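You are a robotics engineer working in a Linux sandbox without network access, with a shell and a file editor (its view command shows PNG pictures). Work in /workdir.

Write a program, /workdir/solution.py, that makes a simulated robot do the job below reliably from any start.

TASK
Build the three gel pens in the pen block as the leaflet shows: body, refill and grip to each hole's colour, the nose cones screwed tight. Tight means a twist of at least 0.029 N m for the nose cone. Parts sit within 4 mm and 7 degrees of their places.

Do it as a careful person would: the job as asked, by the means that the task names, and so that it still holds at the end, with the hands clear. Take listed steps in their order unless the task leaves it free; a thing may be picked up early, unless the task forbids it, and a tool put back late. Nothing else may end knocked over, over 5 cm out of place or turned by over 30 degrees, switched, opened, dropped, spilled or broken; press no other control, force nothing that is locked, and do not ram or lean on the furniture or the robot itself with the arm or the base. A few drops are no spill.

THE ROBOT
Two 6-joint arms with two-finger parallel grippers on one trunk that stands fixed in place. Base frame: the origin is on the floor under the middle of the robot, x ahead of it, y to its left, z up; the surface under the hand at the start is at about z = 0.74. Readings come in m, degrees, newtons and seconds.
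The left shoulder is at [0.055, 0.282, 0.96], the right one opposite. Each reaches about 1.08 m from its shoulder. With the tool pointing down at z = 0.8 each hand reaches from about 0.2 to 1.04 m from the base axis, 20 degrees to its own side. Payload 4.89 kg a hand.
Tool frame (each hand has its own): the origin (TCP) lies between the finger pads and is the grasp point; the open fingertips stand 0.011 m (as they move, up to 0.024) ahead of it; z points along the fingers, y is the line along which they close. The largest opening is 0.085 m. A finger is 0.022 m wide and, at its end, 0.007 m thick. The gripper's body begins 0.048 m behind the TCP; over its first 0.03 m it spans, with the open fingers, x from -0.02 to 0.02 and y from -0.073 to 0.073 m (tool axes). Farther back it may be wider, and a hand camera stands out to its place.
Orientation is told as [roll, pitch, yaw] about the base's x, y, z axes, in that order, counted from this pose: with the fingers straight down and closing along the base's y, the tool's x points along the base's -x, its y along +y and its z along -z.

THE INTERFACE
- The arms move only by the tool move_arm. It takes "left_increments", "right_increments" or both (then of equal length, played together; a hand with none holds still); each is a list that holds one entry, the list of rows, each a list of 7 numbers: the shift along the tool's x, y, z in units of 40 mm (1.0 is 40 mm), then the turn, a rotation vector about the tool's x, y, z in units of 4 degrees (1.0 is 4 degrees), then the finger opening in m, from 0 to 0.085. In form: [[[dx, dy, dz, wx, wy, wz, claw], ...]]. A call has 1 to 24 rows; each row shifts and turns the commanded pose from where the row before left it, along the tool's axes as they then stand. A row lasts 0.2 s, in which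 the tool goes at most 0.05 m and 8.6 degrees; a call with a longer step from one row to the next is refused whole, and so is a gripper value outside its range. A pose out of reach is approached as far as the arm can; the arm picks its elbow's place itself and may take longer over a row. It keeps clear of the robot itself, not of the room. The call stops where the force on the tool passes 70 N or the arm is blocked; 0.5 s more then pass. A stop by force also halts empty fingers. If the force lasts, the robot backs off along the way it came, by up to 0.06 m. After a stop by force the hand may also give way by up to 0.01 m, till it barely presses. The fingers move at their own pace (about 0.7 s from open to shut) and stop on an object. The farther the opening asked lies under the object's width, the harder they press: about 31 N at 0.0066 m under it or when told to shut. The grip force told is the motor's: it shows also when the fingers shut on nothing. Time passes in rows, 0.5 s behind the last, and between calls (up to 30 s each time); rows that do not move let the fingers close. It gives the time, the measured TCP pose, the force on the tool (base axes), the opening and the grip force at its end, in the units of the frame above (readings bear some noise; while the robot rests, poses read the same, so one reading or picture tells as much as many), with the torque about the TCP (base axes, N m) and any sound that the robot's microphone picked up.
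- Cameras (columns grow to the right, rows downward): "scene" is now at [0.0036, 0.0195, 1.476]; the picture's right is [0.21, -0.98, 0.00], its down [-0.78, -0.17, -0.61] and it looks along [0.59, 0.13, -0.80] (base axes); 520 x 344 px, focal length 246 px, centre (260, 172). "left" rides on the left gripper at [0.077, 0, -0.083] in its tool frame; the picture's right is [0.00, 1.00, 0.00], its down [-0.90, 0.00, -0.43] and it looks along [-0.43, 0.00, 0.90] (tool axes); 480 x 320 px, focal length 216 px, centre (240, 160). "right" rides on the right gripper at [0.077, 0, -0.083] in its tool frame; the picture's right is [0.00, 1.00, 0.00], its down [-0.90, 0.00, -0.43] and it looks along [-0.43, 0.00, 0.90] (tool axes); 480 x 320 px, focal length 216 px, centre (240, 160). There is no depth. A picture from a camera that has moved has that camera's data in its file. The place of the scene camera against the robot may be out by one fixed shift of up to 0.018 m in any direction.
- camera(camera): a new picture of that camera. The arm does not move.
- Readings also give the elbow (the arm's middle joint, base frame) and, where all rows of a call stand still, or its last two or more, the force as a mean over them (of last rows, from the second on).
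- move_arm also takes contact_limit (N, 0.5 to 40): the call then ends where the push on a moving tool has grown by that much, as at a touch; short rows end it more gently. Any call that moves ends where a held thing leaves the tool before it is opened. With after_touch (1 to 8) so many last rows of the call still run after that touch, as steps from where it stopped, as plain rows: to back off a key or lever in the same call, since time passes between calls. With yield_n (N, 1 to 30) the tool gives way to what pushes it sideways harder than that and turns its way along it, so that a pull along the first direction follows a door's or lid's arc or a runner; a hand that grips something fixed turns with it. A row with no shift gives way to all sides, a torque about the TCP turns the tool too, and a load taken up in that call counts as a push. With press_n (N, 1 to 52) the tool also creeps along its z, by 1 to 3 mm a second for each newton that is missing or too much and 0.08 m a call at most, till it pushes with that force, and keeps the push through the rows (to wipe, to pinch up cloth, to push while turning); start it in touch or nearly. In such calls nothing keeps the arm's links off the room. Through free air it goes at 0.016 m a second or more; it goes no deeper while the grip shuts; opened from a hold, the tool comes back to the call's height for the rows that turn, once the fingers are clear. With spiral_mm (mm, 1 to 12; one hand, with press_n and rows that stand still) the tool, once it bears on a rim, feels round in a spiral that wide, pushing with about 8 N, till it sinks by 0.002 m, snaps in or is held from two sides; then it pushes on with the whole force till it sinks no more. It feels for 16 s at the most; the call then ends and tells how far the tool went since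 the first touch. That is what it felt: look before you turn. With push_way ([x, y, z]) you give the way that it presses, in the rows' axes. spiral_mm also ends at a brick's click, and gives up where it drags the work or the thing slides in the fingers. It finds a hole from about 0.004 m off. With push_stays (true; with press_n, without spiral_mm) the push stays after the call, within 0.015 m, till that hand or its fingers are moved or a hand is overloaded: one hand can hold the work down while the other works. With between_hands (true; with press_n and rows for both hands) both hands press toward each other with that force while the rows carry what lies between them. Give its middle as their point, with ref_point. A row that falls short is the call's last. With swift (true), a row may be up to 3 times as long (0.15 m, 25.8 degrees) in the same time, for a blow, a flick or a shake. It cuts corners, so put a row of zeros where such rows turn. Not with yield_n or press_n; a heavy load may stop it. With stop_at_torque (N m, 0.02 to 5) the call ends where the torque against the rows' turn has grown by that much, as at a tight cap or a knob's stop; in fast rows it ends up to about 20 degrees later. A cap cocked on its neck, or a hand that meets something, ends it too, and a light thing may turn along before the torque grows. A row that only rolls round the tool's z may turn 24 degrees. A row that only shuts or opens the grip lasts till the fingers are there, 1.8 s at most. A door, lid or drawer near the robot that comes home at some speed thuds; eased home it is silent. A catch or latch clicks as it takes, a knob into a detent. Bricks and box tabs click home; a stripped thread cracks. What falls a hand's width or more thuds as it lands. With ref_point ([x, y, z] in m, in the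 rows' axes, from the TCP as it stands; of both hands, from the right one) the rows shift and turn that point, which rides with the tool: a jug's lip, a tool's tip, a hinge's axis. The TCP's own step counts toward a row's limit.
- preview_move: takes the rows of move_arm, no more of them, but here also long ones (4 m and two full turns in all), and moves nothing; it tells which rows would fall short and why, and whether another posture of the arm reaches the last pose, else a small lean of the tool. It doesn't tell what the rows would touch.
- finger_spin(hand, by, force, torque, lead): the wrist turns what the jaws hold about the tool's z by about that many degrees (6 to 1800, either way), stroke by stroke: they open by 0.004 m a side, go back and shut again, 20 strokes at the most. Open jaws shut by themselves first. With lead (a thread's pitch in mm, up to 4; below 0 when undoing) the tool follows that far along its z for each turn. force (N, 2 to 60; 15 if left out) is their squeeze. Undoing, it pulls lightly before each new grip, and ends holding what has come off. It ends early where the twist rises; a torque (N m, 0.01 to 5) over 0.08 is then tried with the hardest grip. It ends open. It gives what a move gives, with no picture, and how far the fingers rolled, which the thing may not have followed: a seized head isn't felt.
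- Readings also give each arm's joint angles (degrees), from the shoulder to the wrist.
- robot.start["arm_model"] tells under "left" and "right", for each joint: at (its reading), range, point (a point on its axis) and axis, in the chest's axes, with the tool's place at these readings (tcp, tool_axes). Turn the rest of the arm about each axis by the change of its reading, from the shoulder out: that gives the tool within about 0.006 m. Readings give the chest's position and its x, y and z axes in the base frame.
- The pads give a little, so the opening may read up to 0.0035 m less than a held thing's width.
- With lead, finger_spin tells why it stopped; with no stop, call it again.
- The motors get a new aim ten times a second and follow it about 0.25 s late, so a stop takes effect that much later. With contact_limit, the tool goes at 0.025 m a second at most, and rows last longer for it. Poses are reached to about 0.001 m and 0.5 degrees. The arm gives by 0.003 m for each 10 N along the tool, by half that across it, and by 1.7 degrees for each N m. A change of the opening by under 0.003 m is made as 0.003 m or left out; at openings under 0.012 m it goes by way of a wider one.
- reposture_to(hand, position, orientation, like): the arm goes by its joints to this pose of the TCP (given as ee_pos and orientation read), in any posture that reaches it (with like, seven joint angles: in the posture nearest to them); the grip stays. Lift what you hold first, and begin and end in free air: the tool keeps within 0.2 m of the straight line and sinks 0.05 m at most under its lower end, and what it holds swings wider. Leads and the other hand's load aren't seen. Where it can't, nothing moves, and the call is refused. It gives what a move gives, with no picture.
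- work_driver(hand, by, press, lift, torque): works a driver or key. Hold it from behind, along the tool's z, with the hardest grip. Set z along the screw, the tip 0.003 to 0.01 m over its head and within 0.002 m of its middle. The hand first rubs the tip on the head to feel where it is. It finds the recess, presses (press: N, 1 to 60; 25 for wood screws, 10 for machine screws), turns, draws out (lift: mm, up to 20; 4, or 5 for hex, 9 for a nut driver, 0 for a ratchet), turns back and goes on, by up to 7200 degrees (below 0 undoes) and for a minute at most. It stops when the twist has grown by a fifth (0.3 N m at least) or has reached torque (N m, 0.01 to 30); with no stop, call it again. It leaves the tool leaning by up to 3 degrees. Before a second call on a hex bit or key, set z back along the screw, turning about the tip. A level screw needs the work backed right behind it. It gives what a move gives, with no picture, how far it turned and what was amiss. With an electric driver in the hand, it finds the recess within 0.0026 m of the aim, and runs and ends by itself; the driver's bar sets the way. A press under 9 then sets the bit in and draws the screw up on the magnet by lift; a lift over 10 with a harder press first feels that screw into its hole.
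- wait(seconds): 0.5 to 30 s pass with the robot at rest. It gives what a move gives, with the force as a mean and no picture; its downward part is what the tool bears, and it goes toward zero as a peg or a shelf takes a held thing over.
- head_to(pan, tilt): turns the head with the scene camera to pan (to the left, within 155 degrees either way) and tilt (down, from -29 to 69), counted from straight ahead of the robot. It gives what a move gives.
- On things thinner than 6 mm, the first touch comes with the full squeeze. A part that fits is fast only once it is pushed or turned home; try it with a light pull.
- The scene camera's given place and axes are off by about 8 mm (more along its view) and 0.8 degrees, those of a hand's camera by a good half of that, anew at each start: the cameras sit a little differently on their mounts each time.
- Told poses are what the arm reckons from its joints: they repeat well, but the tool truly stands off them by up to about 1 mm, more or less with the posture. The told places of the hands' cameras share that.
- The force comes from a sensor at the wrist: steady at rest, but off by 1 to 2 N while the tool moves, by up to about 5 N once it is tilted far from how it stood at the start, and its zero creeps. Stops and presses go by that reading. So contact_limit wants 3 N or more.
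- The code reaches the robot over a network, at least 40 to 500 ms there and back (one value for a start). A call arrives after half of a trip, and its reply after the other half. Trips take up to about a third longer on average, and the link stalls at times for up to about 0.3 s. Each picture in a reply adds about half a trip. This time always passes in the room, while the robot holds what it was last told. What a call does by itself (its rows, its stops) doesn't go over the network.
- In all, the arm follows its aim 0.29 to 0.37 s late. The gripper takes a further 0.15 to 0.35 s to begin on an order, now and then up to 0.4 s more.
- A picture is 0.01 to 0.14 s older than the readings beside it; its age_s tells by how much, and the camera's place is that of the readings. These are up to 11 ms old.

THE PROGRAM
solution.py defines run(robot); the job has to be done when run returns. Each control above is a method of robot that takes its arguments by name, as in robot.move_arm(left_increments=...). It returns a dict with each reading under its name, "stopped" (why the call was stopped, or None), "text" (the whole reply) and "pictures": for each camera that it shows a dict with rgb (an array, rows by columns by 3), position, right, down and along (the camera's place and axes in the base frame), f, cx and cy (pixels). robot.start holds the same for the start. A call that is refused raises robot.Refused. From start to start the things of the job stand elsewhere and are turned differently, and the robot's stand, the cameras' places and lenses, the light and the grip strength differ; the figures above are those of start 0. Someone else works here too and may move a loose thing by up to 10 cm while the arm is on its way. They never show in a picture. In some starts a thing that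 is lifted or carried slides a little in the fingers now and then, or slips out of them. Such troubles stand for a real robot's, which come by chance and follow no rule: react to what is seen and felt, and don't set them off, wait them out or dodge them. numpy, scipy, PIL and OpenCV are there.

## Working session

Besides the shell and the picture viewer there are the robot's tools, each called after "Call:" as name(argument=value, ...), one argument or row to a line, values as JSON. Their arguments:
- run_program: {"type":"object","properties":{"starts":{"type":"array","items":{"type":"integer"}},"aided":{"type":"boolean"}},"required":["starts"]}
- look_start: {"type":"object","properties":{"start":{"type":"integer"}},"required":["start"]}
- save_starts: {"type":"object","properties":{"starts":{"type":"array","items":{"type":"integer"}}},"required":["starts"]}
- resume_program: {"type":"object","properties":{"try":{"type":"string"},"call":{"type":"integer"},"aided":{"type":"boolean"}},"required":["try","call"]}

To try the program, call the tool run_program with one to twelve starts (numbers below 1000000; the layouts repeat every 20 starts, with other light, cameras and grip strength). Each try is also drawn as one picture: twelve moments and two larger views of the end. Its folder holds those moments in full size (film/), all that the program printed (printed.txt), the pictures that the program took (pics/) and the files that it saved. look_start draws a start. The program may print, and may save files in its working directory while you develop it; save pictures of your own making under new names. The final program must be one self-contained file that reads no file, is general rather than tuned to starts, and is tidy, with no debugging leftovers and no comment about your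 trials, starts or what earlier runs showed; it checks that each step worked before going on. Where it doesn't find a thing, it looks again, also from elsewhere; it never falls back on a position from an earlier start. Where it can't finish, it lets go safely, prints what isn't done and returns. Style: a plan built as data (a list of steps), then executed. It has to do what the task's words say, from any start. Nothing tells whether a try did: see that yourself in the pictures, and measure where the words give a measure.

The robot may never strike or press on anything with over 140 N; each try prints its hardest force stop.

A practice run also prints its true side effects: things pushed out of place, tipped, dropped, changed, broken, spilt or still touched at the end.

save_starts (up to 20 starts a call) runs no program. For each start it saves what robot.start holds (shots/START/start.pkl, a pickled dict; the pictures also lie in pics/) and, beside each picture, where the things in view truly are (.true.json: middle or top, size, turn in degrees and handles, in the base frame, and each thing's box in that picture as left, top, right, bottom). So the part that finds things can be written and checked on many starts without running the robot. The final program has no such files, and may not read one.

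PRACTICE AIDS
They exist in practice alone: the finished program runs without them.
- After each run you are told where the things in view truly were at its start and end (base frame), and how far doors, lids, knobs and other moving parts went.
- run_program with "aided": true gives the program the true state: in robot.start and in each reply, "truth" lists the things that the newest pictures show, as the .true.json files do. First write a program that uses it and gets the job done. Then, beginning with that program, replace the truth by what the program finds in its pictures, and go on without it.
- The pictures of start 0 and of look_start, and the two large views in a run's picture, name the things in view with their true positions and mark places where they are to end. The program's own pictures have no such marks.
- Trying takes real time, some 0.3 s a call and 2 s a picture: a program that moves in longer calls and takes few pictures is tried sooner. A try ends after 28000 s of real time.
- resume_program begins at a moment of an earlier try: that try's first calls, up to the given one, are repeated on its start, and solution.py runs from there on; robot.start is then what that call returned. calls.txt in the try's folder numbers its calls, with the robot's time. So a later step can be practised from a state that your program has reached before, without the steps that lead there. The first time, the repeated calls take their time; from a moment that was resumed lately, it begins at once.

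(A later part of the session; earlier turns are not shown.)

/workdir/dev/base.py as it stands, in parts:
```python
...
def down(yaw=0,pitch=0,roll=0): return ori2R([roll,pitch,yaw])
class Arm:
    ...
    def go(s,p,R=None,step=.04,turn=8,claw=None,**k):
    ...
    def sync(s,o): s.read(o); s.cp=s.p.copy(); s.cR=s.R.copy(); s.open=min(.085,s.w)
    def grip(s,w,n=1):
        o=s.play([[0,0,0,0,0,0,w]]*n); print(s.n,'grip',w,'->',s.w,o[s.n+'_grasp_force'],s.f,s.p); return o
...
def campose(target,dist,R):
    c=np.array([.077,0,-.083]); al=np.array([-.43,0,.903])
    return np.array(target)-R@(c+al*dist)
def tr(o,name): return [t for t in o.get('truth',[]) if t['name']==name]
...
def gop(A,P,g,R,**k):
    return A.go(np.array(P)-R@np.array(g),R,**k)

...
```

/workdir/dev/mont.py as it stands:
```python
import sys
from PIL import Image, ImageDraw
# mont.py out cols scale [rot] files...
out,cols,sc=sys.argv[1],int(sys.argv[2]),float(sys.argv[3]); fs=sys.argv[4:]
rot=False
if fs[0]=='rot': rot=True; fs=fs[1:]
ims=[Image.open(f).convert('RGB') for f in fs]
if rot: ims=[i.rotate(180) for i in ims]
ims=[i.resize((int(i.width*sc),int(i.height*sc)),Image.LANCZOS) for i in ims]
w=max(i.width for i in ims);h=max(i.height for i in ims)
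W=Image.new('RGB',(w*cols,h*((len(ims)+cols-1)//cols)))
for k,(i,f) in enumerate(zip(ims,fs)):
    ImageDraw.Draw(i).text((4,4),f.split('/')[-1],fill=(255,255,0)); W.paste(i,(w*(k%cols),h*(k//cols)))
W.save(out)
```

```bash
cd /workdir; ls runs/002_start0/pics | head -80; python3 dev/mont.py view/a.png 3 1.2 shots/0/pics/000_scene.png shots/0/pics/000_left.png shots/0/pics/000_right.png $(ls runs/002_start0/pics/0{14,16,21,24,28}*.png)
```

```text
000_left.json
000_left.png
000_right.json
000_right.png
000_scene.json
000_scene.png
003_left.json
003_left.png
006_left.json
006_left.png
008_left.json
008_left.png
010_left.json
010_left.png
014_left.json
014_left.png
016_left.json
016_left.png
021_right.json
021_right.png
024_right.json
024_right.png
026_right.json
026_right.png
028_right.json
028_right.png
030_right.json
030_right.png
```

View /workdir/view/a.png

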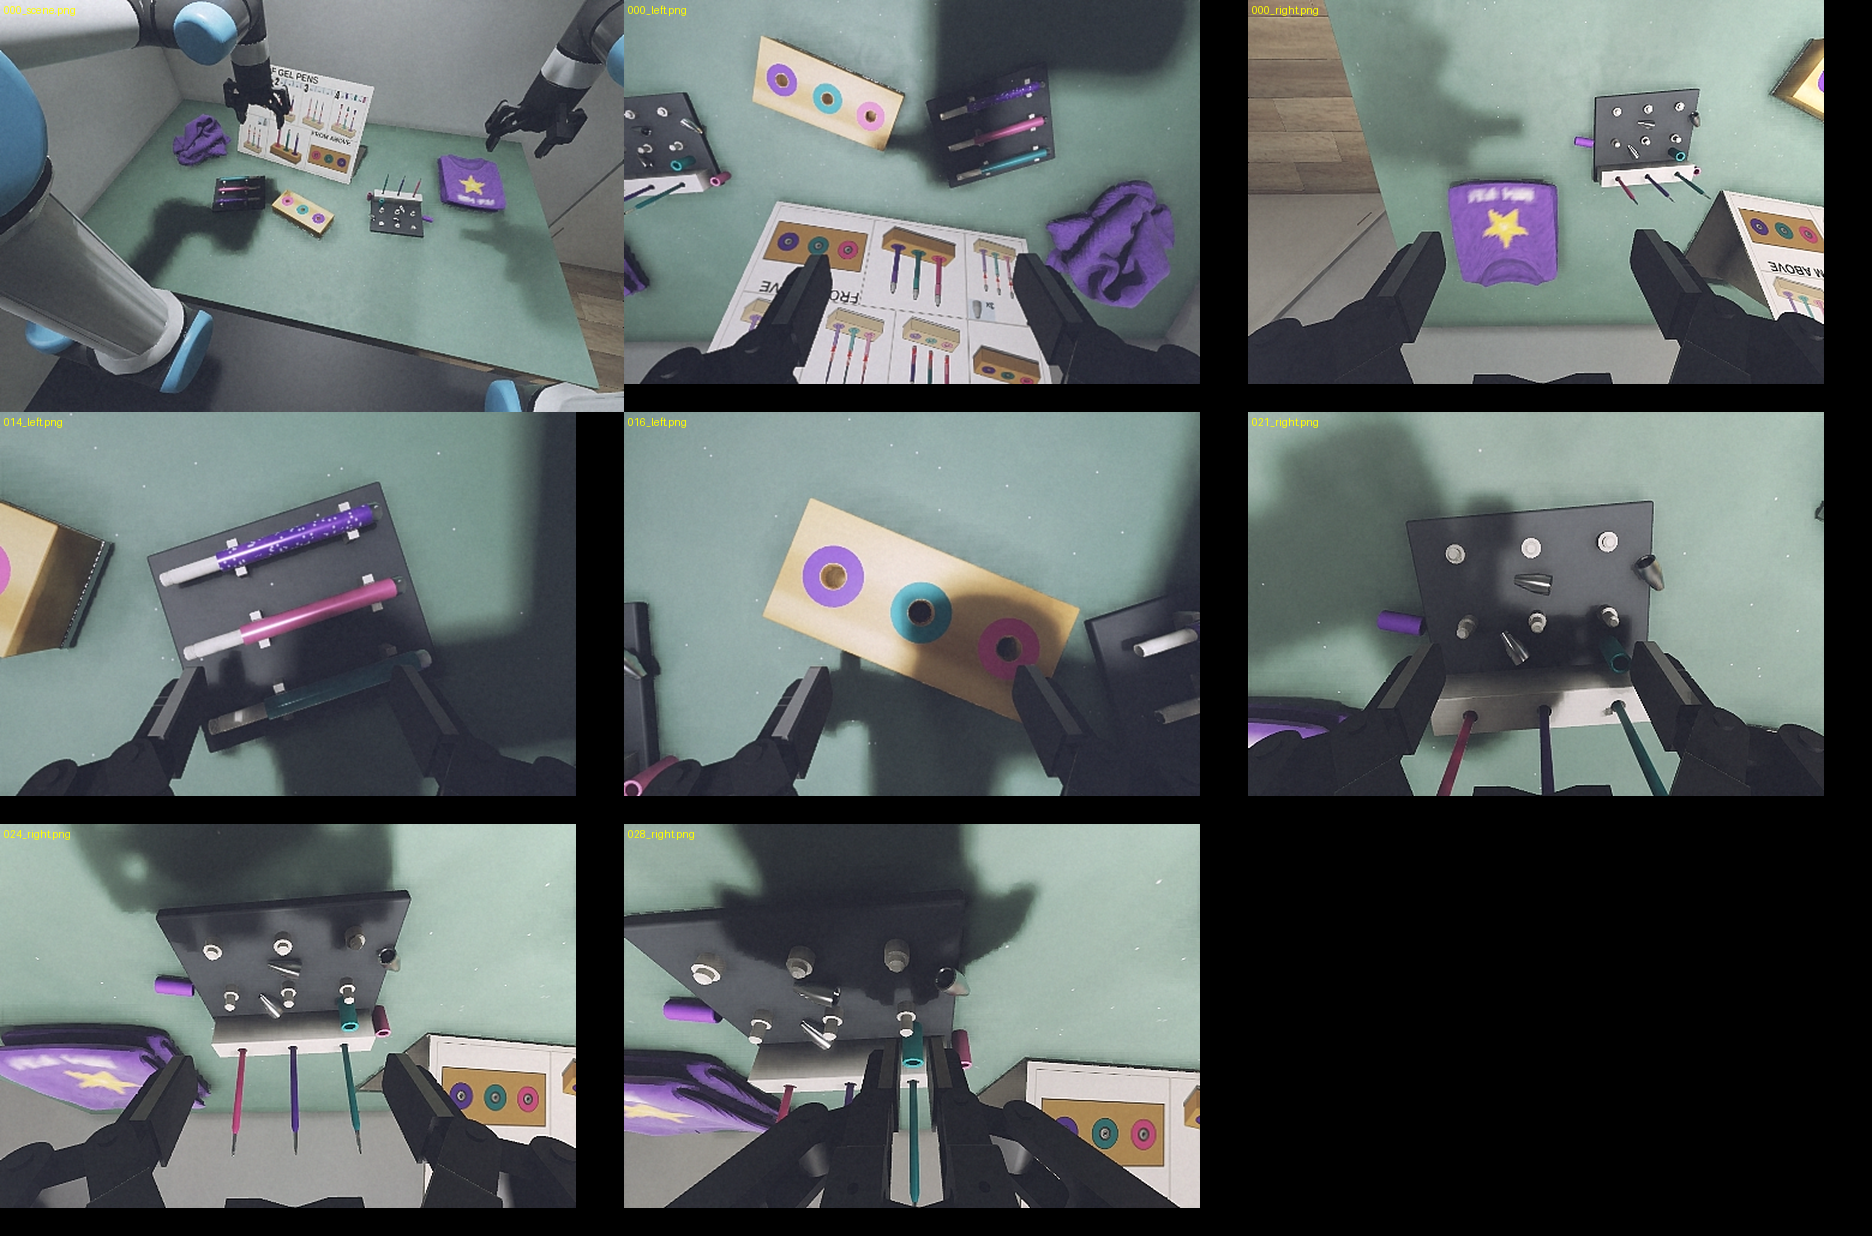

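```bash
cd /workdir; python3 dev/mont.py view/a.png 2 1.8 rot runs/002_start0/pics/003_left.png runs/002_start0/pics/006_left.png runs/002_start0/pics/008_left.png runs/002_start0/pics/010_left.png; cat dev/e8.py | head -80; cat runs/010_start0/calls.txt | tail -5; cat runs/011_start0/printed.txt | head -60
```

```text
import builtins
def run(robot):
    global print
    say=builtins.print; quiet=lambda *a,**k:None; print=quiet
    L=Arm(robot,'left'); Rr=Arm(robot,'right')
    up=np.array([0,0,1.])
    blk=np.array([.489,.162,.782]); u=np.array([np.cos(np.radians(-112)),np.sin(np.radians(-112)),0])
    hole=blk+.055*u; hx,hy=hole[:2]
    def T(A,n,p=None):
        o=robot.camera(camera=A.n); c=tr(o,n); p=A.p if p is None else p
        t=min(c,key=lambda t:np.linalg.norm(np.array(t['centre'])-p)) if c else None
        say('  truth',n,t and (t['centre'],t['yaw'],t['tilt']),'tcp',A.p,'w',A.w,A.o[A.n+'_grasp_force']); return t
    c=np.array([.494,.366,.766]); a=np.array([.309,-.951,0]); g=[0,0,.0165]
    R=down(-72,45); L.go([.48,.33,.95],down(-72),claw=.03); P=c+a*.005
    gop(L,P+.06*up,g,R); gop(L,P,g,R,step=.01); L.grip(0.0); gop(L,P+.15*up,g,R,step=.02)
    R=down(-20,-45); gop(L,hole+up*.12,g,down(-36,0)); gop(L,hole+up*.081,g,R); gop(L,hole+up*.076,g,R); gop(L,hole+up*.035,g,R,step=.003,contact_limit=8)
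    L.grip(.03); L.go(L.p-L.R[:,2]*.06,step=.02); R=down(-70,-50); L.go([.45,.25,.95],down(-50,-45),claw=.085); L.go(campose(hole+[0,0,.105],.235,R),R)
    Rr.go([.605,-.104,.95],down(),claw=.025); Rr.go([.605,-.104,.855],step=.01); Rr.grip(0); Rr.go([.605,-.104,1.0],step=.02)
    Rr.go([hx,hy,1.0]); Rr.go([hx,hy,.992],step=.004); Rr.go([hx,hy,.912],step=.004,contact_limit=4); Rr.grip(.025); Rr.go([hx,hy,.97],step=.01)
    T(L,'gel refill',hole)
    # lying grip, squeezes
    P=np.array([.559,-.201,.766]); R=down(79); Rr.go([.559,-.2,.95],R,claw=.028)
    for w in (.009,.006,0.,.009,0.):
        Rr.go(P+.02*up); Rr.go(P,step=.004,contact_limit=5); Rr.grip(w); say('asked',w); T(Rr,'pen grip')
        for q in ([0,0,.05],[0,-.05,.1],[-.1,0,.1],[0,0,.02]):
            o=Rr.go(P+q,step=.02); say('    ',Rr.w,o['right_grasp_force'],o['stopped'])
        T(Rr,'pen grip'); Rr.go(P,step=.004,contact_limit=5); Rr.grip(.028)
    Rr.go(P+.2*up)
    # cone
    print=say
    h=np.array([.79,.62,0]); c=np.array([.526,-.037,.7566])-.007*h; g=[-.0066,0,.0203]
    Rr.go([.526,-.037,.95],down(38)); R=down(38,45); gop(Rr,c+.1*up,g,R); gop(Rr,c+.02*up,g,R,step=.01); gop(Rr,c,g,R,step=.003,contact_limit=4); Rr.grip(0.0); T(Rr,'nose cone')
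    gop(Rr,c+.18*up,g,R,step=.02); T(Rr,'nose cone')
    top=np.array([hx,hy,.884+.004]); gop(Rr,[.46,0,.95],g,down(60,-10)); R=down(60,-58); gop(Rr,top+.025*up,g,R); gop(Rr,top+.018*up,g,R); T(Rr,'nose cone'); T(L,'nose cone',top)
    for z in (.01,.004,0,-.003,-.006):
        o=gop(Rr,top+z*up,g,R,step=.002,contact_limit=4); extra(o)
        if o['stopped']: break
    T(Rr,'nose cone'); T(L,'nose cone',top)
    Rr.grip(.028); Rr.go(Rr.p-Rr.R[:,2]*.04,step=.01); T(Rr,'nose cone'); T(L,'nose cone',top)
100 151.4 s camera
101 152.8 s move_arm
102 154.5 s move_arm
103 154.6 s camera
104 154.7 s camera
  truth [([0.468, 0.111, 0.892], 150.0, 0), ([0.468, 0.111, 0.818], -37.0, 0)] tcp [0.4406 0.064  0.9119] [0.0, -58.1, 60.1] w 0.0281 [0.6, 0.9, -0.1] [-0.06, 0.05, -0.03]
  truth [([0.468, 0.111, 0.892], 150.0, 0), ([0.468, 0.111, 0.818], -37.0, 0)] tcp [0.4685 0.1109 0.9064] [0.0, 0.2, -0.3] w 0.0281 [-0.4, -0.1, 0.5] [0.0, -0.05, 0.0]
   TEXT fingers rolled: 300.0
   TEXT strokes: 4
191.1 None [('fingers rolled', 300.0), ('strokes', 4)]
  truth [([0.468, 0.111, 0.892], -150.0, 0), ([0.468, 0.111, 0.818], 53.0, 0)] tcp [0.4685 0.111  0.9069] [-0.4, 0.2, 60.0] w 0.0196 [-0.4, 0.3, 0.1] [-0.06, -0.05, 0.0]
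   TEXT fingers rolled: 300.0
   TEXT strokes: 3
211.3 None [('fingers rolled', 300.0), ('strokes', 3)]
  truth [([0.468, 0.112, 0.892], -91.0, 0), ([0.468, 0.112, 0.818], -127.0, 0)] tcp [0.4687 0.1121 0.907 ] [-0.3, -0.1, -59.9] w 0.0196 [0.0, 0.0, 0.0] [-0.02, -0.01, 0.0]
   TEXT fingers rolled: 300.0
   TEXT strokes: 3
239.5 None [('fingers rolled', 300.0), ('strokes', 3)]
  truth [([0.468, 0.112, 0.892], -32.0, 0), ([0.468, 0.112, 0.818], -10.0, 0)] tcp [0.4687 0.1119 0.9071] [-0.7, 0.4, 0.2] w 0.0196 [0.4, 0.1, -0.2] [-0.04, 0.05, 0.01]
   TEXT fingers rolled: 300.0
   TEXT strokes: 4
269.1 None [('fingers rolled', 300.0), ('strokes', 4)]
  truth [([0.468, 0.111, 0.891], 27.0, 0), ([0.468, 0.111, 0.818], 175.0, 0)] tcp [0.4684 0.1123 0.9073] [-0.4, 0.9, 60.3] w 0.0196 [-0.1, 0.5, 0.0] [-0.08, -0.05, 0.0]
   TEXT fingers rolled: 300.0
   TEXT strokes: 3
289.2 None [('fingers rolled', 300.0), ('strokes', 3)]
  truth [([0.468, 0.112, 0.891], 86.0, 0), ([0.468, 0.112, 0.818], -32.0, 0)] tcp [0.4682 0.113  0.9076] [-1.0, -0.5, -59.5] w 0.0196 [0.2, 0.5, -0.2] [-0.07, 0.01, 0.0]
   TEXT fingers rolled: 300.0
   TEXT strokes: 3
317.6 None [('fingers rolled', 300.0), ('strokes', 3)]
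  truth [([0.467, 0.112, 0.891], 146.0, 0), ([0.467, 0.112, 0.818], 73.0, 0)] tcp [0.4677 0.1131 0.9067] [-1.0, 0.7, 0.6] w 0.0196 [-0.2, 0.2, 0.1] [-0.04, -0.05, 0.0]
   TEXT fingers rolled: 300.0
   TEXT strokes: 4
347.1 None [('fingers rolled', 300.0), ('strokes', 4)]
  truth [([0.467, 0.111, 0.891], -154.0, 0), ([0.467, 0.111, 0.818], 153.0, 0)] tcp [0.4682 0.1143 0.9064] [-0.2, 1.6, 60.5] w 0.0196 [0.0, -0.1, -0.5] [0.01, -0.02, 0.0]
```

View /workdir/view/a.png

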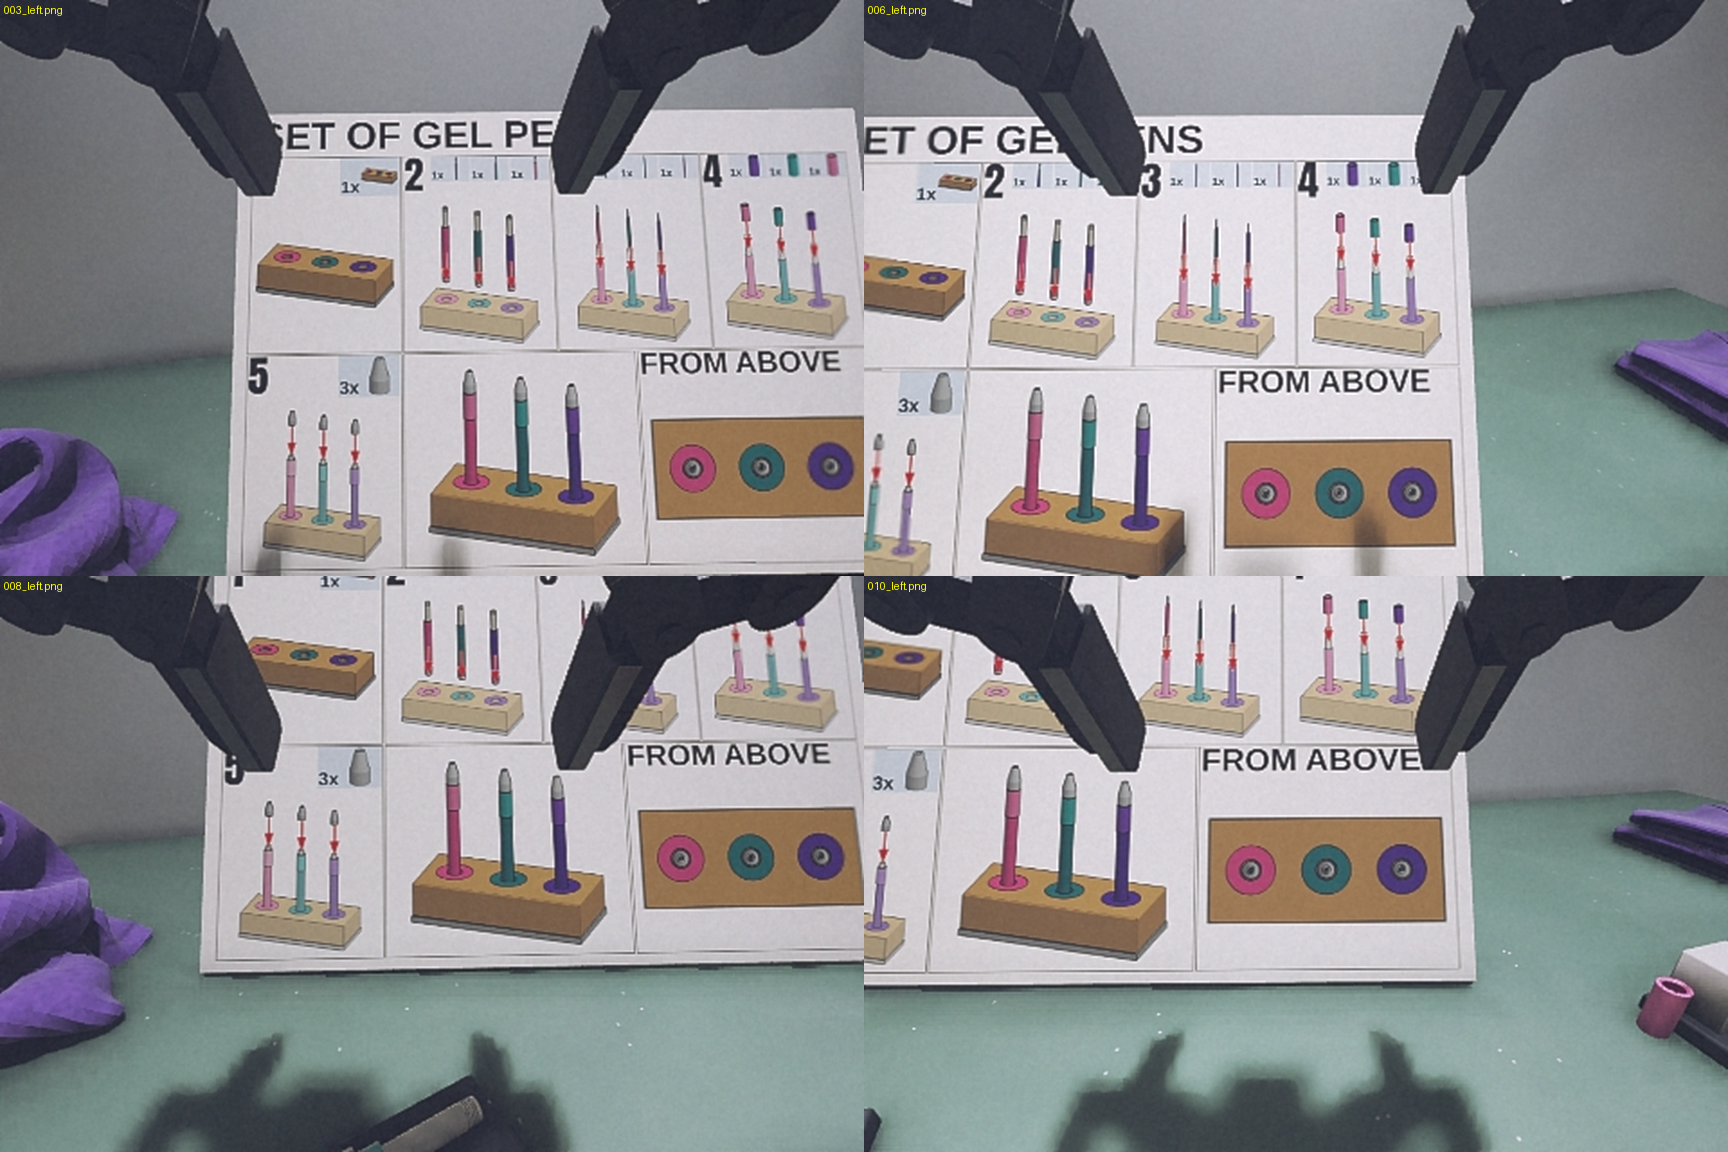

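```bash
cd /workdir; cat > dev/e10.py <<'EOF'
import builtins
def run(robot):
    global print
    say=builtins.print; quiet=lambda *a,**k:None; print=quiet
    L=Arm(robot,'left'); Rr=Arm(robot,'right')
    up=np.array([0,0,1.])
    blk=np.array([.489,.162,.782]); u=np.array([np.cos(np.radians(-112)),np.sin(np.radians(-112)),0])
    hole=blk+.055*u; hx,hy=hole[:2]
    def T(A,n,p=None,tell=True):
        o=robot.camera(camera=A.n); c=tr(o,n); p=A.p if p is None else p
        t=min(c,key=lambda t:np.linalg.norm(np.array(t['centre'])-p)) if c else None
        if tell: say('  truth',n,t and (t['centre'],t['yaw'],t['tilt']),'tcp',A.p,'w',A.w,A.o[A.n+'_grasp_force'])
        return t
    c=np.array([.494,.366,.766]); a=np.array([.309,-.951,0]); g=[0,0,.0165]
    R=down(-72,45); L.go([.48,.33,.95],down(-72),claw=.03); P=c-a*.012+up*.001
    gop(L,P+.06*up,g,R); gop(L,P,g,R,step=.01); L.grip(0.0); gop(L,P+.15*up,g,R,step=.02)
    R=down(-20,-45); gop(L,hole+up*.12,g,down(-36,0)); gop(L,hole+up*.064,g,R); gop(L,hole+up*.059,g,R); gop(L,hole+up*.028,g,R,step=.003,contact_limit=8)
    L.grip(.03); L.go(L.p-L.R[:,2]*.06,step=.02); R=down(-70,-50); L.go([.45,.25,.95],down(-50,-45),claw=.085); L.go(campose(hole+[0,0,.105],.235,R),R)
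    T(L,'gel pen body',hole)
    Rr.go([.605,-.104,.95],down(),claw=.025); Rr.go([.605,-.104,.855],step=.01); Rr.grip(0); Rr.go([.605,-.104,1.0],step=.02)
    Rr.go([hx,hy,1.0])
    def scan(name,z0,depth,offs,g=(0,0,0),R=None):
        R=Rr.cR if R is None else R
        for dx,dy in offs:
            P=np.array([hx+dx*.001,hy+dy*.001,z0])
            gop(Rr,P+.008*up,g,R); gop(Rr,P+.003*up,g,R,step=.003)
            o=gop(Rr,P-depth*up,g,R,step=.001,contact_limit=3)
            q=Rr.p+Rr.R@np.array(g); b=T(L,'gel pen body',hole,0); t=T(L,name,hole+.12*up,0)
            say(name,(dx,dy),'at',np.round((q-[hx,hy,z0])*1000,1),'STOP' if o['stopped'] else 'free',Rr.f,'w',Rr.w,'body',b and (b['centre'],b['tilt']),'part',t and (t['centre'],t['tilt']))
            gop(Rr,P+.008*up,g,R,step=.004)
    offs=[(0,0),(0,.7),(0,1.4),(0,2.1),(0,2.8),(0,0),(0,-.7),(0,-1.4),(0,-2.1),(0,-2.8),(0,0),(1,0),(2,0),(3,0),(0,0),(-1,0),(-2,0),(-3,0),(0,0)]
    scan('gel refill',.986,.007,offs,R=down())
    Rr.go([hx,hy,.992],down(),step=.004); o=Rr.go([hx,hy,.912],step=.004,contact_limit=4); say(o['stopped']); Rr.grip(.025); Rr.go([hx,hy,.97],step=.01)
    T(L,'gel refill',hole)
    Rr.go([.574,-.059,.95],down(),claw=.024); Rr.go([.574,-.059,.81]); Rr.go([.574,-.059,.789],step=.004,contact_limit=4); Rr.grip(0.006); T(Rr,'pen grip'); Rr.go([.574,-.059,.96],step=.02); T(Rr,'pen grip')
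    Rr.go([hx,hy,.96]); Rr.go([hx,hy,.93],step=.004,contact_limit=3)
    scan('pen grip',.923,.007,offs,R=down())
    Rr.go([hx,hy,.927],down(),step=.004); o=Rr.go([hx,hy,.887],step=.002,contact_limit=5); say(o['stopped'],Rr.p,Rr.w); Rr.grip(.028); Rr.go([hx,hy,.97],step=.01)
    T(L,'pen grip',hole+.1*up)
    h=np.array([.79,.62,0]); c=np.array([.526,-.037,.7566])-.007*h; g=[-.0066,0,.0203]
    Rr.go([.526,-.037,.95],down(38)); R=down(38,45); gop(Rr,c+.1*up,g,R); gop(Rr,c+.02*up,g,R,step=.01); gop(Rr,c,g,R,step=.003,contact_limit=4); Rr.grip(0.0); T(Rr,'nose cone')
    gop(Rr,c+.18*up,g,R,step=.02); T(Rr,'nose cone')
    top=np.array([hx,hy,.884+.004]); gop(Rr,[.46,0,.95],g,down(60,-10)); R=down(60,-58); gop(Rr,top+.035*up,g,R); gop(Rr,top+.025*up,g,R); T(Rr,'nose cone'); T(L,'nose cone',top)
    gop(Rr,top+.008*up,g,R,step=.002,contact_limit=3)
    scan('nose cone',.888,.007,offs,g,R)
    gop(Rr,top-.007*up,g,R,step=.001,contact_limit=3)
    T(Rr,'nose cone'); T(L,'nose cone',top)
    Rr.grip(.028); Rr.go(Rr.p-Rr.R[:,2]*.04,step=.01); T(Rr,'nose cone'); T(L,'nose cone',top)
EOF
cat dev/base.py dev/e10.py > solution.py
```

```text
(no output)
```

Call:
run_program(
  starts=[0],
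  aided=true,
)

```text
start 0: the program ran to its end; ended at 417 s after 401 calls; force stops 0; side effects: none; picture: runs/012_start0/film.png
truly, at the start (base frame, m): pen block middle [0.489, 0.162, 0.761], turned -112.0 degrees; gel pen body middle [0.537, 0.38, 0.766], turned -162.0 degrees; gel refill middle [0.608, -0.149, 0.808], turned 94.0 degrees; pen grip middle [0.603, -0.022, 0.754], turned 124.0 degrees; gel pen body middle [0.58, 0.393, 0.766], turned -162.0 degrees; gel refill middle [0.601, -0.059, 0.808], turned 94.0 degrees; pen grip middle [0.574, -0.059, 0.764], turned 90.0 degrees; gel pen body middle [0.494, 0.366, 0.766], turned -162.0 degrees; gel refill middle [0.605, -0.104, 0.808], turned 94.0 degrees; pen grip middle [0.559, -0.199, 0.746], turned -11.0 degrees; nose cone middle [0.526, -0.037, 0.755], turned 128.0 degrees; nose cone middle [0.53, -0.111, 0.755], turned -178.0 degrees; nose cone middle [0.573, -0.124, 0.755], turned -53.0 degrees; pen rest middle [0.536, 0.38, 0.752], turned -72.0 degrees; gel pen leaflet middle [0.78, 0.237, 0.873], turned -101.0 degrees; pen parts board middle [0.555, -0.108, 0.76], turned -86.0 degrees
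truly, at the end (base frame, m): pen block middle [0.488, 0.163, 0.761], turned -112.0 degrees; gel pen body middle [0.537, 0.38, 0.766], turned -162.0 degrees; gel refill middle [0.608, -0.149, 0.808], turned 94.0 degrees; pen grip middle [0.603, -0.022, 0.754], turned 124.0 degrees; gel pen body middle [0.58, 0.393, 0.766], turned -162.0 degrees; gel refill middle [0.603, -0.061, 0.808], turned 94.0 degrees; pen grip middle [0.613, 0.18, 0.746], turned -63.0 degrees; gel pen body middle [0.467, 0.111, 0.818], turned -25.0 degrees; gel refill middle [0.606, -0.103, 0.809], turned 102.0 degrees; nose cone middle [0.469, 0.101, 0.89], turned 159.0 degrees; nose cone middle [0.53, -0.111, 0.755], turned -178.0 degrees; nose cone middle [0.573, -0.124, 0.755], turned -53.0 degrees; pen parts board middle [0.555, -0.108, 0.76], turned -86.0 degrees; pen rest middle [0.536, 0.38, 0.752], turned -72.0 degrees; gel pen leaflet middle [0.78, 0.237, 0.873], turned -101.0 degrees
body ([0.46, 0.117, 0.82], 7) part ([0.468, 0.112, 0.893], 0)
nose cone (0, 2.1) at [-0.1  1.5  1. ] STOP [ 2.  -1.6 -0.1] w 0.0129 body ([0.46, 0.117, 0.82], 7) part ([0.468, 0.112, 0.895], 0)
nose cone (0, 2.8) at [0.2 1.9 1.8] STOP [ 1.5 -1.9 -0.9] w 0.0129 body ([0.46, 0.117, 0.82], 7) part ([0.468, 0.113, 0.896], 0)
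nose cone (0, 0) at [-0.   0.1  1.9] STOP [0.6 0.8 1. ] w 0.0129 body ([0.467, 0.112, 0.818], 0) part ([0.468, 0.111, 0.896], 1)
nose cone (0, -0.7) at [-0.3 -0.7  1.8] STOP [1.  0.6 1.2] w 0.0129 body ([0.467, 0.112, 0.818], 0) part ([0.467, 0.11, 0.896], 0)
nose cone (0, -1.4) at [ 0.9 -1.4  2. ] STOP [0.7 0.5 0.9] w 0.0129 body ([0.467, 0.112, 0.818], 0) part ([0.468, 0.109, 0.896], 0)
nose cone (0, -2.1) at [-0.3 -2.1  2. ] STOP [0.8 0.6 1.5] w 0.0129 body ([0.467, 0.112, 0.818], 0) part ([0.467, 0.108, 0.896], 0)
nose cone (0, -2.8) at [ 0.1 -3.   1.8] STOP [0.8 0.1 1. ] w 0.0129 body ([0.467, 0.112, 0.818], 0) part ([0.468, 0.107, 0.896], 1)
nose cone (0, 0) at [-0.1  0.3  1.9] STOP [0.9 0.  1. ] w 0.0129 body ([0.467, 0.112, 0.818], 0) part ([0.468, 0.111, 0.896], 1)
nose cone (1, 0) at [ 1.  -0.   1.8] STOP [0.6 0.3 1.3] w 0.0129 body ([0.467, 0.112, 0.818], 0) part ([0.469, 0.11, 0.896], 1)
nose cone (2, 0) at [1.7 0.1 2.1] STOP [0.4 0.2 1. ] w 0.0129 body ([0.467, 0.112, 0.818], 1) part ([0.469, 0.111, 0.896], 0)
nose cone (3, 0) at [2.8 0.1 1.9] STOP [0.8 0.3 0.4] w 0.0129 body ([0.468, 0.112, 0.818], 1) part ([0.471, 0.111, 0.896], 0)
nose cone (0, 0) at [-0.4  0.5  2. ] STOP [1.  0.4 1.5] w 0.0129 body ([0.467, 0.112, 0.818], 0) part ([0.467, 0.111, 0.896], 0)
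nose cone (-1, 0) at [-1.3  0.2  1.8] STOP [0.6 0.5 0.7] w 0.0129 body ([0.467, 0.112, 0.818], 0) part ([0.466, 0.111, 0.896], 0)
nose cone (-2, 0) at [-2.5 -0.3  1.8] STOP [0.8 0.4 1. ] w 0.0129 body ([0.467, 0.112, 0.818], 0) part ([0.465, 0.11, 0.896], 0)
nose cone (-3, 0) at [-2.3 -0.1  1.9] STOP [1.  0.2 1.4] w 0.0129 body ([0.467, 0.112, 0.818], 0) part ([0.465, 0.11, 0.896], 0)
nose cone (0, 0) at [-0.2 -0.4  1.8] STOP [0.6 0.3 1.3] w 0.0129 body ([0.467, 0.112, 0.818], 0) part ([0.468, 0.11, 0.896], 0)
  truth nose cone ([0.468, 0.11, 0.896], 150.0, 0) tcp [0.4578 0.0927 0.8951] w 0.0129 30.2
  truth nose cone ([0.467, 0.11, 0.896], 150.0, 0) tcp [0.4293 0.2188 0.9513] w 0.0847 0.0
  truth nose cone ([0.469, 0.101, 0.89], 159.0, 46) tcp [0.4411 0.063  0.9162] w 0.0281 0.1
  truth nose cone ([0.469, 0.101, 0.89], 159.0, 46) tcp [0.4293 0.2188 0.9513] w 0.0847 0.0
```

```bash
cd /workdir; head -52 runs/012_start0/printed.txt | cut -c1-190
```

```text
  truth gel pen body ([0.468, 0.111, 0.818], -24.0, 0) tcp [0.4293 0.2188 0.9513] w 0.0847 0.0
gel refill (0, 0) at [ 0.1  0.2 -6.5] free [0.  0.3 0.3] w 0.0 body ([0.468, 0.111, 0.818], 0) part ([0.601, -0.059, 0.808], 0)
gel refill (0, 0.7) at [ 0.7  1.3 -6.5] free [-0.5 -0.1  0.3] w 0.0 body ([0.468, 0.111, 0.818], 0) part ([0.601, -0.059, 0.808], 0)
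gel refill (0, 1.4) at [ 0.1  1.1 -5.8] free [0.  0.6 0. ] w 0.0 body ([0.468, 0.111, 0.818], 0) part ([0.601, -0.059, 0.808], 0)
gel refill (0, 2.1) at [-0.5  1.9 -7.2] free [-0.2 -0.1  0.4] w 0.0 body ([0.468, 0.111, 0.818], 0) part ([0.601, -0.059, 0.808], 0)
gel refill (0, 2.8) at [ 0.1  3.4 -6.9] free [-0.1  0.5  0.3] w 0.0 body ([0.468, 0.111, 0.818], 0) part ([0.601, -0.059, 0.808], 0)
gel refill (0, 0) at [ 0.  -0.  -6.9] free [0.2 0.6 0.2] w 0.0 body ([0.468, 0.111, 0.818], 0) part ([0.601, -0.059, 0.808], 0)
gel refill (0, -0.7) at [ 0.  -0.4 -6.3] free [0.3 0.4 0.3] w 0.0 body ([0.468, 0.111, 0.818], 0) part ([0.601, -0.059, 0.808], 0)
gel refill (0, -1.4) at [ 0.  -1.4 -7.1] free [-0.3  0.   0.6] w 0.0 body ([0.468, 0.111, 0.818], 0) part ([0.601, -0.059, 0.808], 0)
gel refill (0, -2.1) at [-0.1 -2.1 -7.1] free [0.1 0.6 0. ] w 0.0 body ([0.468, 0.111, 0.818], 0) part ([0.601, -0.059, 0.808], 0)
gel refill (0, -2.8) at [-0.1 -2.5 -7.1] free [-0.1  0.   0.2] w 0.0 body ([0.468, 0.111, 0.818], 0) part ([0.601, -0.059, 0.808], 0)
gel refill (0, 0) at [-0.1 -0.5 -6.8] free [-0.6  0.2  0.2] w 0.0 body ([0.468, 0.111, 0.818], 0) part ([0.601, -0.059, 0.808], 0)
gel refill (1, 0) at [ 0.8 -0.2 -6.5] free [-0.3  0.   0.1] w 0.0 body ([0.468, 0.111, 0.818], 0) part ([0.601, -0.059, 0.808], 0)
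gel refill (2, 0) at [ 2.2 -0.1 -6.8] free [-0.5  0.5  0.3] w 0.0 body ([0.468, 0.111, 0.818], 0) part ([0.601, -0.059, 0.808], 0)
gel refill (3, 0) at [ 2.5  0.2 -6.6] free [-0.3  0.1  0. ] w 0.0 body ([0.468, 0.111, 0.818], 0) part ([0.601, -0.059, 0.808], 0)
gel refill (0, 0) at [-0.3  0.4 -7.1] free [-0.3  0.3  0.7] w 0.0 body ([0.468, 0.111, 0.818], 0) part ([0.601, -0.059, 0.808], 0)
gel refill (-1, 0) at [-0.6 -0.1 -7.3] free [0.2 0.3 0. ] w 0.0 body ([0.468, 0.111, 0.818], 0) part ([0.601, -0.059, 0.808], 0)
gel refill (-2, 0) at [-1.6  0.3 -7. ] free [-0.2  0.5  0.2] w 0.0 body ([0.468, 0.111, 0.818], 0) part ([0.601, -0.059, 0.808], 0)
gel refill (-3, 0) at [-3.7  0.9 -6.7] free [0.  0.1 0.2] w 0.0 body ([0.468, 0.111, 0.818], 0) part ([0.601, -0.059, 0.808], 0)
gel refill (0, 0) at [-0.2  0.3 -6.5] free [-0.1  0.2  0. ] w 0.0 body ([0.468, 0.111, 0.818], 0) part ([0.601, -0.059, 0.808], 0)
None
  truth gel refill ([0.601, -0.059, 0.808], 94.0, 0) tcp [0.4293 0.2188 0.9513] w 0.0847 0.0
  truth pen grip ([0.574, -0.059, 0.764], 89.0, 0) tcp [ 0.575  -0.0588  0.7893] w 0.0085 10.2
  truth pen grip ([0.574, -0.058, 0.935], 89.0, 0) tcp [ 0.5742 -0.0588  0.9602] w 0.0085 10.4
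pen grip (0, 0) at [0.2 0.1 0.7] STOP [0.  0.2 0.9] w 0.0085 body ([0.468, 0.111, 0.818], 0) part ([0.468, 0.112, 0.899], 1)
pen grip (0, 0.7) at [0.2 1.1 1.2] STOP [0.3 0.6 1. ] w 0.0085 body ([0.468, 0.111, 0.818], 0) part ([0.468, 0.113, 0.898], 0)
pen grip (0, 1.4) at [0.3 1.2 0.8] STOP [-0.1  0.   1. ] w 0.0085 body ([0.468, 0.112, 0.818], 0) part ([0.468, 0.113, 0.898], 0)
pen grip (0, 2.1) at [0.1 2.  0.6] STOP [-0.1 -0.1  1.1] w 0.0085 body ([0.468, 0.112, 0.818], 0) part ([0.468, 0.114, 0.898], 1)
pen grip (0, 2.8) at [0.  3.4 0.9] STOP [0.3 0.4 1.1] w 0.0085 body ([0.468, 0.112, 0.818], 0) part ([0.468, 0.115, 0.899], 0)
pen grip (0, 0) at [-0.2  0.3  0.8] STOP [ 0.3 -0.1  1.2] w 0.0085 body ([0.468, 0.112, 0.818], 0) part ([0.468, 0.112, 0.898], 0)
pen grip (0, -0.7) at [ 0.3 -1.1  0.7] STOP [0.2 0.1 1.1] w 0.0085 body ([0.468, 0.112, 0.818], 0) part ([0.468, 0.11, 0.898], 0)
pen grip (0, -1.4) at [ 0.1 -1.1  0.6] STOP [0.2 0.  1.1] w 0.0085 body ([0.468, 0.112, 0.818], 0) part ([0.468, 0.11, 0.898], 0)
pen grip (0, -2.1) at [-0.1 -1.5  0.9] STOP [0.  0.2 0.3] w 0.0085 body ([0.468, 0.112, 0.818], 0) part ([0.468, 0.11, 0.899], 1)
pen grip (0, -2.8) at [ 0.  -2.5  0.7] STOP [0.  0.3 0.4] w 0.0085 body ([0.468, 0.112, 0.818], 0) part ([0.468, 0.109, 0.898], 0)
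pen grip (0, 0) at [0.  0.1 0.8] STOP [-0.3 -0.1  0.8] w 0.0085 body ([0.468, 0.112, 0.818], 0) part ([0.468, 0.112, 0.898], 0)
pen grip (1, 0) at [1.2 0.4 0.7] STOP [-0.1  0.1  1.1] w 0.0085 body ([0.468, 0.112, 0.818], 0) part ([0.469, 0.112, 0.898], 0)
pen grip (2, 0) at [1.4 0.3 0.8] STOP [0.4 0.1 0.4] w 0.0085 body ([0.468, 0.111, 0.818], 0) part ([0.469, 0.112, 0.898], 0)
pen grip (3, 0) at [3.  0.5 0.6] STOP [-0.2  0.5  1.4] w 0.0085 body ([0.468, 0.112, 0.818], 0) part ([0.471, 0.112, 0.898], 0)
pen grip (0, 0) at [0.2 0.6 0.7] STOP [0.3 0.5 0.5] w 0.0085 body ([0.468, 0.112, 0.818], 0) part ([0.468, 0.112, 0.898], 0)
pen grip (-1, 0) at [-0.9 -0.   0.6] STOP [-0.3  0.2  0.9] w 0.0085 body ([0.468, 0.112, 0.818], 0) part ([0.467, 0.112, 0.899], 0)
pen grip (-2, 0) at [-1.8 -0.   0.7] STOP [-0.5  0.2  0.9] w 0.0085 body ([0.468, 0.112, 0.818], 0) part ([0.466, 0.111, 0.898], 0)
pen grip (-3, 0) at [-3.1  0.3  0.6] STOP [0.  0.5 1.2] w 0.0085 body ([0.468, 0.112, 0.818], 0) part ([0.465, 0.112, 0.898], 0)
pen grip (0, 0) at [0.1 0.2 0.8] STOP [-0.1  0.2  0.4] w 0.0085 body ([0.468, 0.112, 0.818], 0) part ([0.468, 0.111, 0.898], 0)
stopped in row 6 (right hand): the force on the tool changed by as much as was asked; the commanded pose now lies on the row's line, as far along as the tool got [0.4687 0.1115 0.9239] 0.008
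  truth pen grip ([0.468, 0.104, 0.894], 72.0, 31) tcp [0.4293 0.2188 0.9513] w 0.0847 0.0
  truth nose cone ([0.526, -0.037, 0.755], 128.0, 103) tcp [ 0.5282 -0.035   0.7762] w 0.0129 31.3
  truth nose cone ([0.526, -0.037, 0.934], 128.0, 103) tcp [ 0.5283 -0.035   0.9545] w 0.0129 30.5
  truth nose cone ([0.468, 0.109, 0.924], 150.0, 1) tcp [0.458  0.0914 0.9232] w 0.0129 30.6
  truth nose cone ([0.468, 0.109, 0.924], 150.0, 1) tcp [0.4293 0.2188 0.9513] w 0.0847 0.0
nose cone (0, 0) at [ -0.7   0.7 -10.7] free [ 2.1 -1.1  0.2] w 0.0129 body ([0.456, 0.118, 0.822], 11) part ([0.467, 0.111, 0.883], 1)
nose cone (0, 0.7) at [ 0.7  0.2 -0.7] STOP [ 2.3 -1.5 -0.4] w 0.0129 body ([0.461, 0.116, 0.82], 7) part ([0.469, 0.111, 0.893], 0)
nose cone (0, 1.4) at [-0.2  0.7 -0.4] STOP [ 2.2 -1.8 -0.1] w 0.0129 body ([0.46, 0.117, 0.82], 7) part ([0.468, 0.112, 0.893], 0)
```

View /workdir/runs/012_start0/film.png

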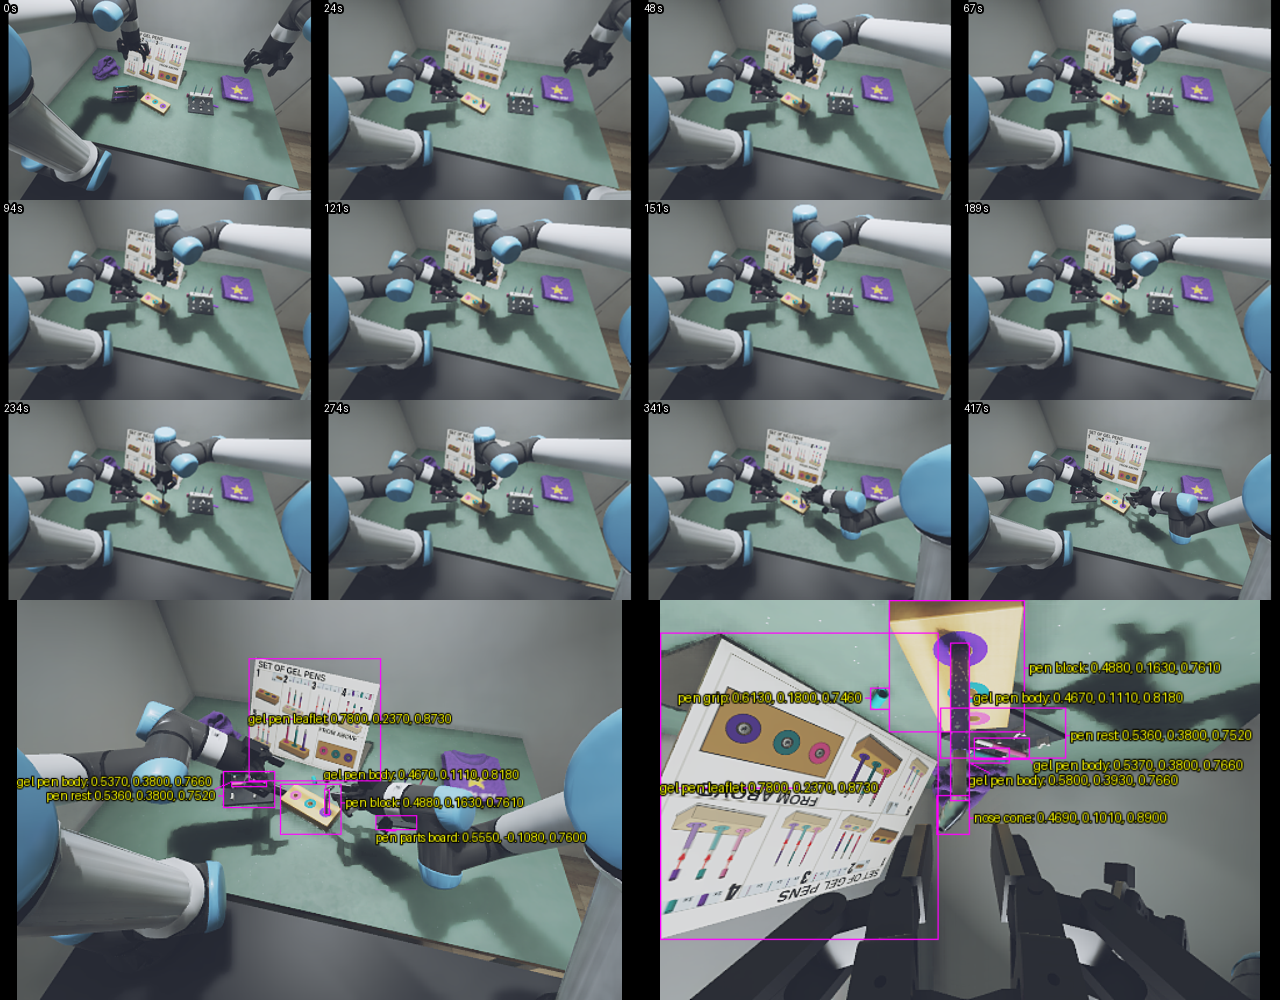

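```bash
cd /workdir; cat > dev/e11.py <<'EOF'
import builtins
def run(robot):
    global print
    say=builtins.print
    def quiet(*a,**k):
        if a and a[0]=='stopped' and 'changed by as much' not in a[1]: say(*a)
    print=quiet
    L=Arm(robot,'left'); Rr=Arm(robot,'right')
    up=np.array([0,0,1.])
    blk=np.array([.489,.162,.782]); u=np.array([np.cos(np.radians(-112)),np.sin(np.radians(-112)),0])
    hole=blk+.055*u; hx,hy=hole[:2]
    def T(A,n,p=None,tell=True):
        o=robot.camera(camera=A.n); c=tr(o,n); p=A.p if p is None else p
        t=min(c,key=lambda t:np.linalg.norm(np.array(t['centre'])-p)) if c else None
        if tell: say('  truth',n,t and (t['centre'],t['yaw'],t['tilt']),'tcp',A.p,'w',A.w,A.o[A.n+'_grasp_force'])
        return t
    def ex(o):
        import re
        for l in o['text'].split('\n'):
            if not re.match(r'(t:|left_|right_|chest|head pan|left joints|right joints)',l): say('   TEXT',l[:300])
    c=np.array([.494,.366,.766]); a=np.array([.309,-.951,0]); g=[0,0,.0165]
    R=down(-72,45); L.go([.48,.33,.95],down(-72),claw=.03); P=c-a*.012+up*.001
    gop(L,P+.06*up,g,R); gop(L,P,g,R,step=.01); L.grip(0.0); gop(L,P+.15*up,g,R,step=.02)
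    R=down(-20,-45); gop(L,hole+up*.12,g,down(-36,0)); gop(L,hole+up*.064,g,R); gop(L,hole+up*.059,g,R); gop(L,hole+up*.028,g,R,step=.003,contact_limit=8)
    L.grip(.03); L.go(L.p-L.R[:,2]*.04,step=.02); R=down(-40,-62); g=[0,0,.01]
    gop(L,hole+up*.042-R[:,2]*.04,g,R); gop(L,hole+up*.042,g,R,step=.01); L.grip(0); say('hold',L.w,L.f)
    T(L,'gel pen body',hole)
    Rr.go([.605,-.104,.95],down(),claw=.025); Rr.go([.605,-.104,.83],step=.01); Rr.grip(0); T(Rr,'gel refill'); 
    for z in (.84,.86,.9,.98): Rr.go([.605,-.104,z],step=.01); T(Rr,'gel refill')
    Rr.go([hx,hy,.98]); T(Rr,'gel refill')
    def spiral(name,z0,dx,dy,g=(0,0,0),R=None,press=8,mm=4):
        R=Rr.cR if R is None else R
        P=np.array([hx+dx*.001,hy+dy*.001,z0])
        gop(Rr,P+.008*up,g,R,step=.004,contact_limit=3); o=gop(Rr,P-.004*up,g,R,step=.001,contact_limit=3)
        say(name,(dx,dy),'touch',np.round((Rr.p+Rr.R@np.array(g)-[hx,hy,z0])*1000,1),bool(o['stopped']))
        if o['stopped']:
            t0=o['t']; o=robot.move_arm(right_increments=[[[0,0,0,0,0,0,Rr.open]]*2],press_n=press,spiral_mm=mm,push_way=[float(v) for v in Rr.R.T@-up]); op=Rr.open; Rr.sync(o); Rr.open=op; ex(o)
            say('   after',np.round((Rr.p+Rr.R@np.array(g)-[hx,hy,z0])*1000,1),'dt',round(o['t']-t0,1),Rr.f,'w',Rr.w,o['left_ft_force'],o['stopped'])
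        T(Rr,name); T(L,'gel pen body',hole)
        gop(Rr,Rr.p+Rr.R@np.array(g)+(z0+.008-(Rr.p+Rr.R@np.array(g))[2])*up,g,R,step=.004)
    for d in ((0,2),(2,0),(0,0)): spiral('gel refill',.961,*d,R=down(),press=4)
    t=T(Rr,'gel refill')
    Rr.go([hx,hy,.967],down(),step=.004); o=Rr.go([hx,hy,.93],step=.002,contact_limit=3); say(o['stopped']); Rr.grip(.025); Rr.go([hx,hy,.97],step=.01)
    T(Rr,'gel refill',hole)
    Rr.go([.574,-.059,.95],down(),claw=.024); Rr.go([.574,-.059,.81]); Rr.go([.574,-.059,.789],step=.004,contact_limit=4); Rr.grip(0.006); T(Rr,'pen grip'); Rr.go([.574,-.059,.96],step=.02); T(Rr,'pen grip')
    Rr.go([hx,hy,.96])
    for d in ((0,2),(2,0),(0,0)): spiral('pen grip',.9235,*d,R=down())
EOF
cat dev/base.py dev/e11.py > solution.py
```

```text
(no output)
```

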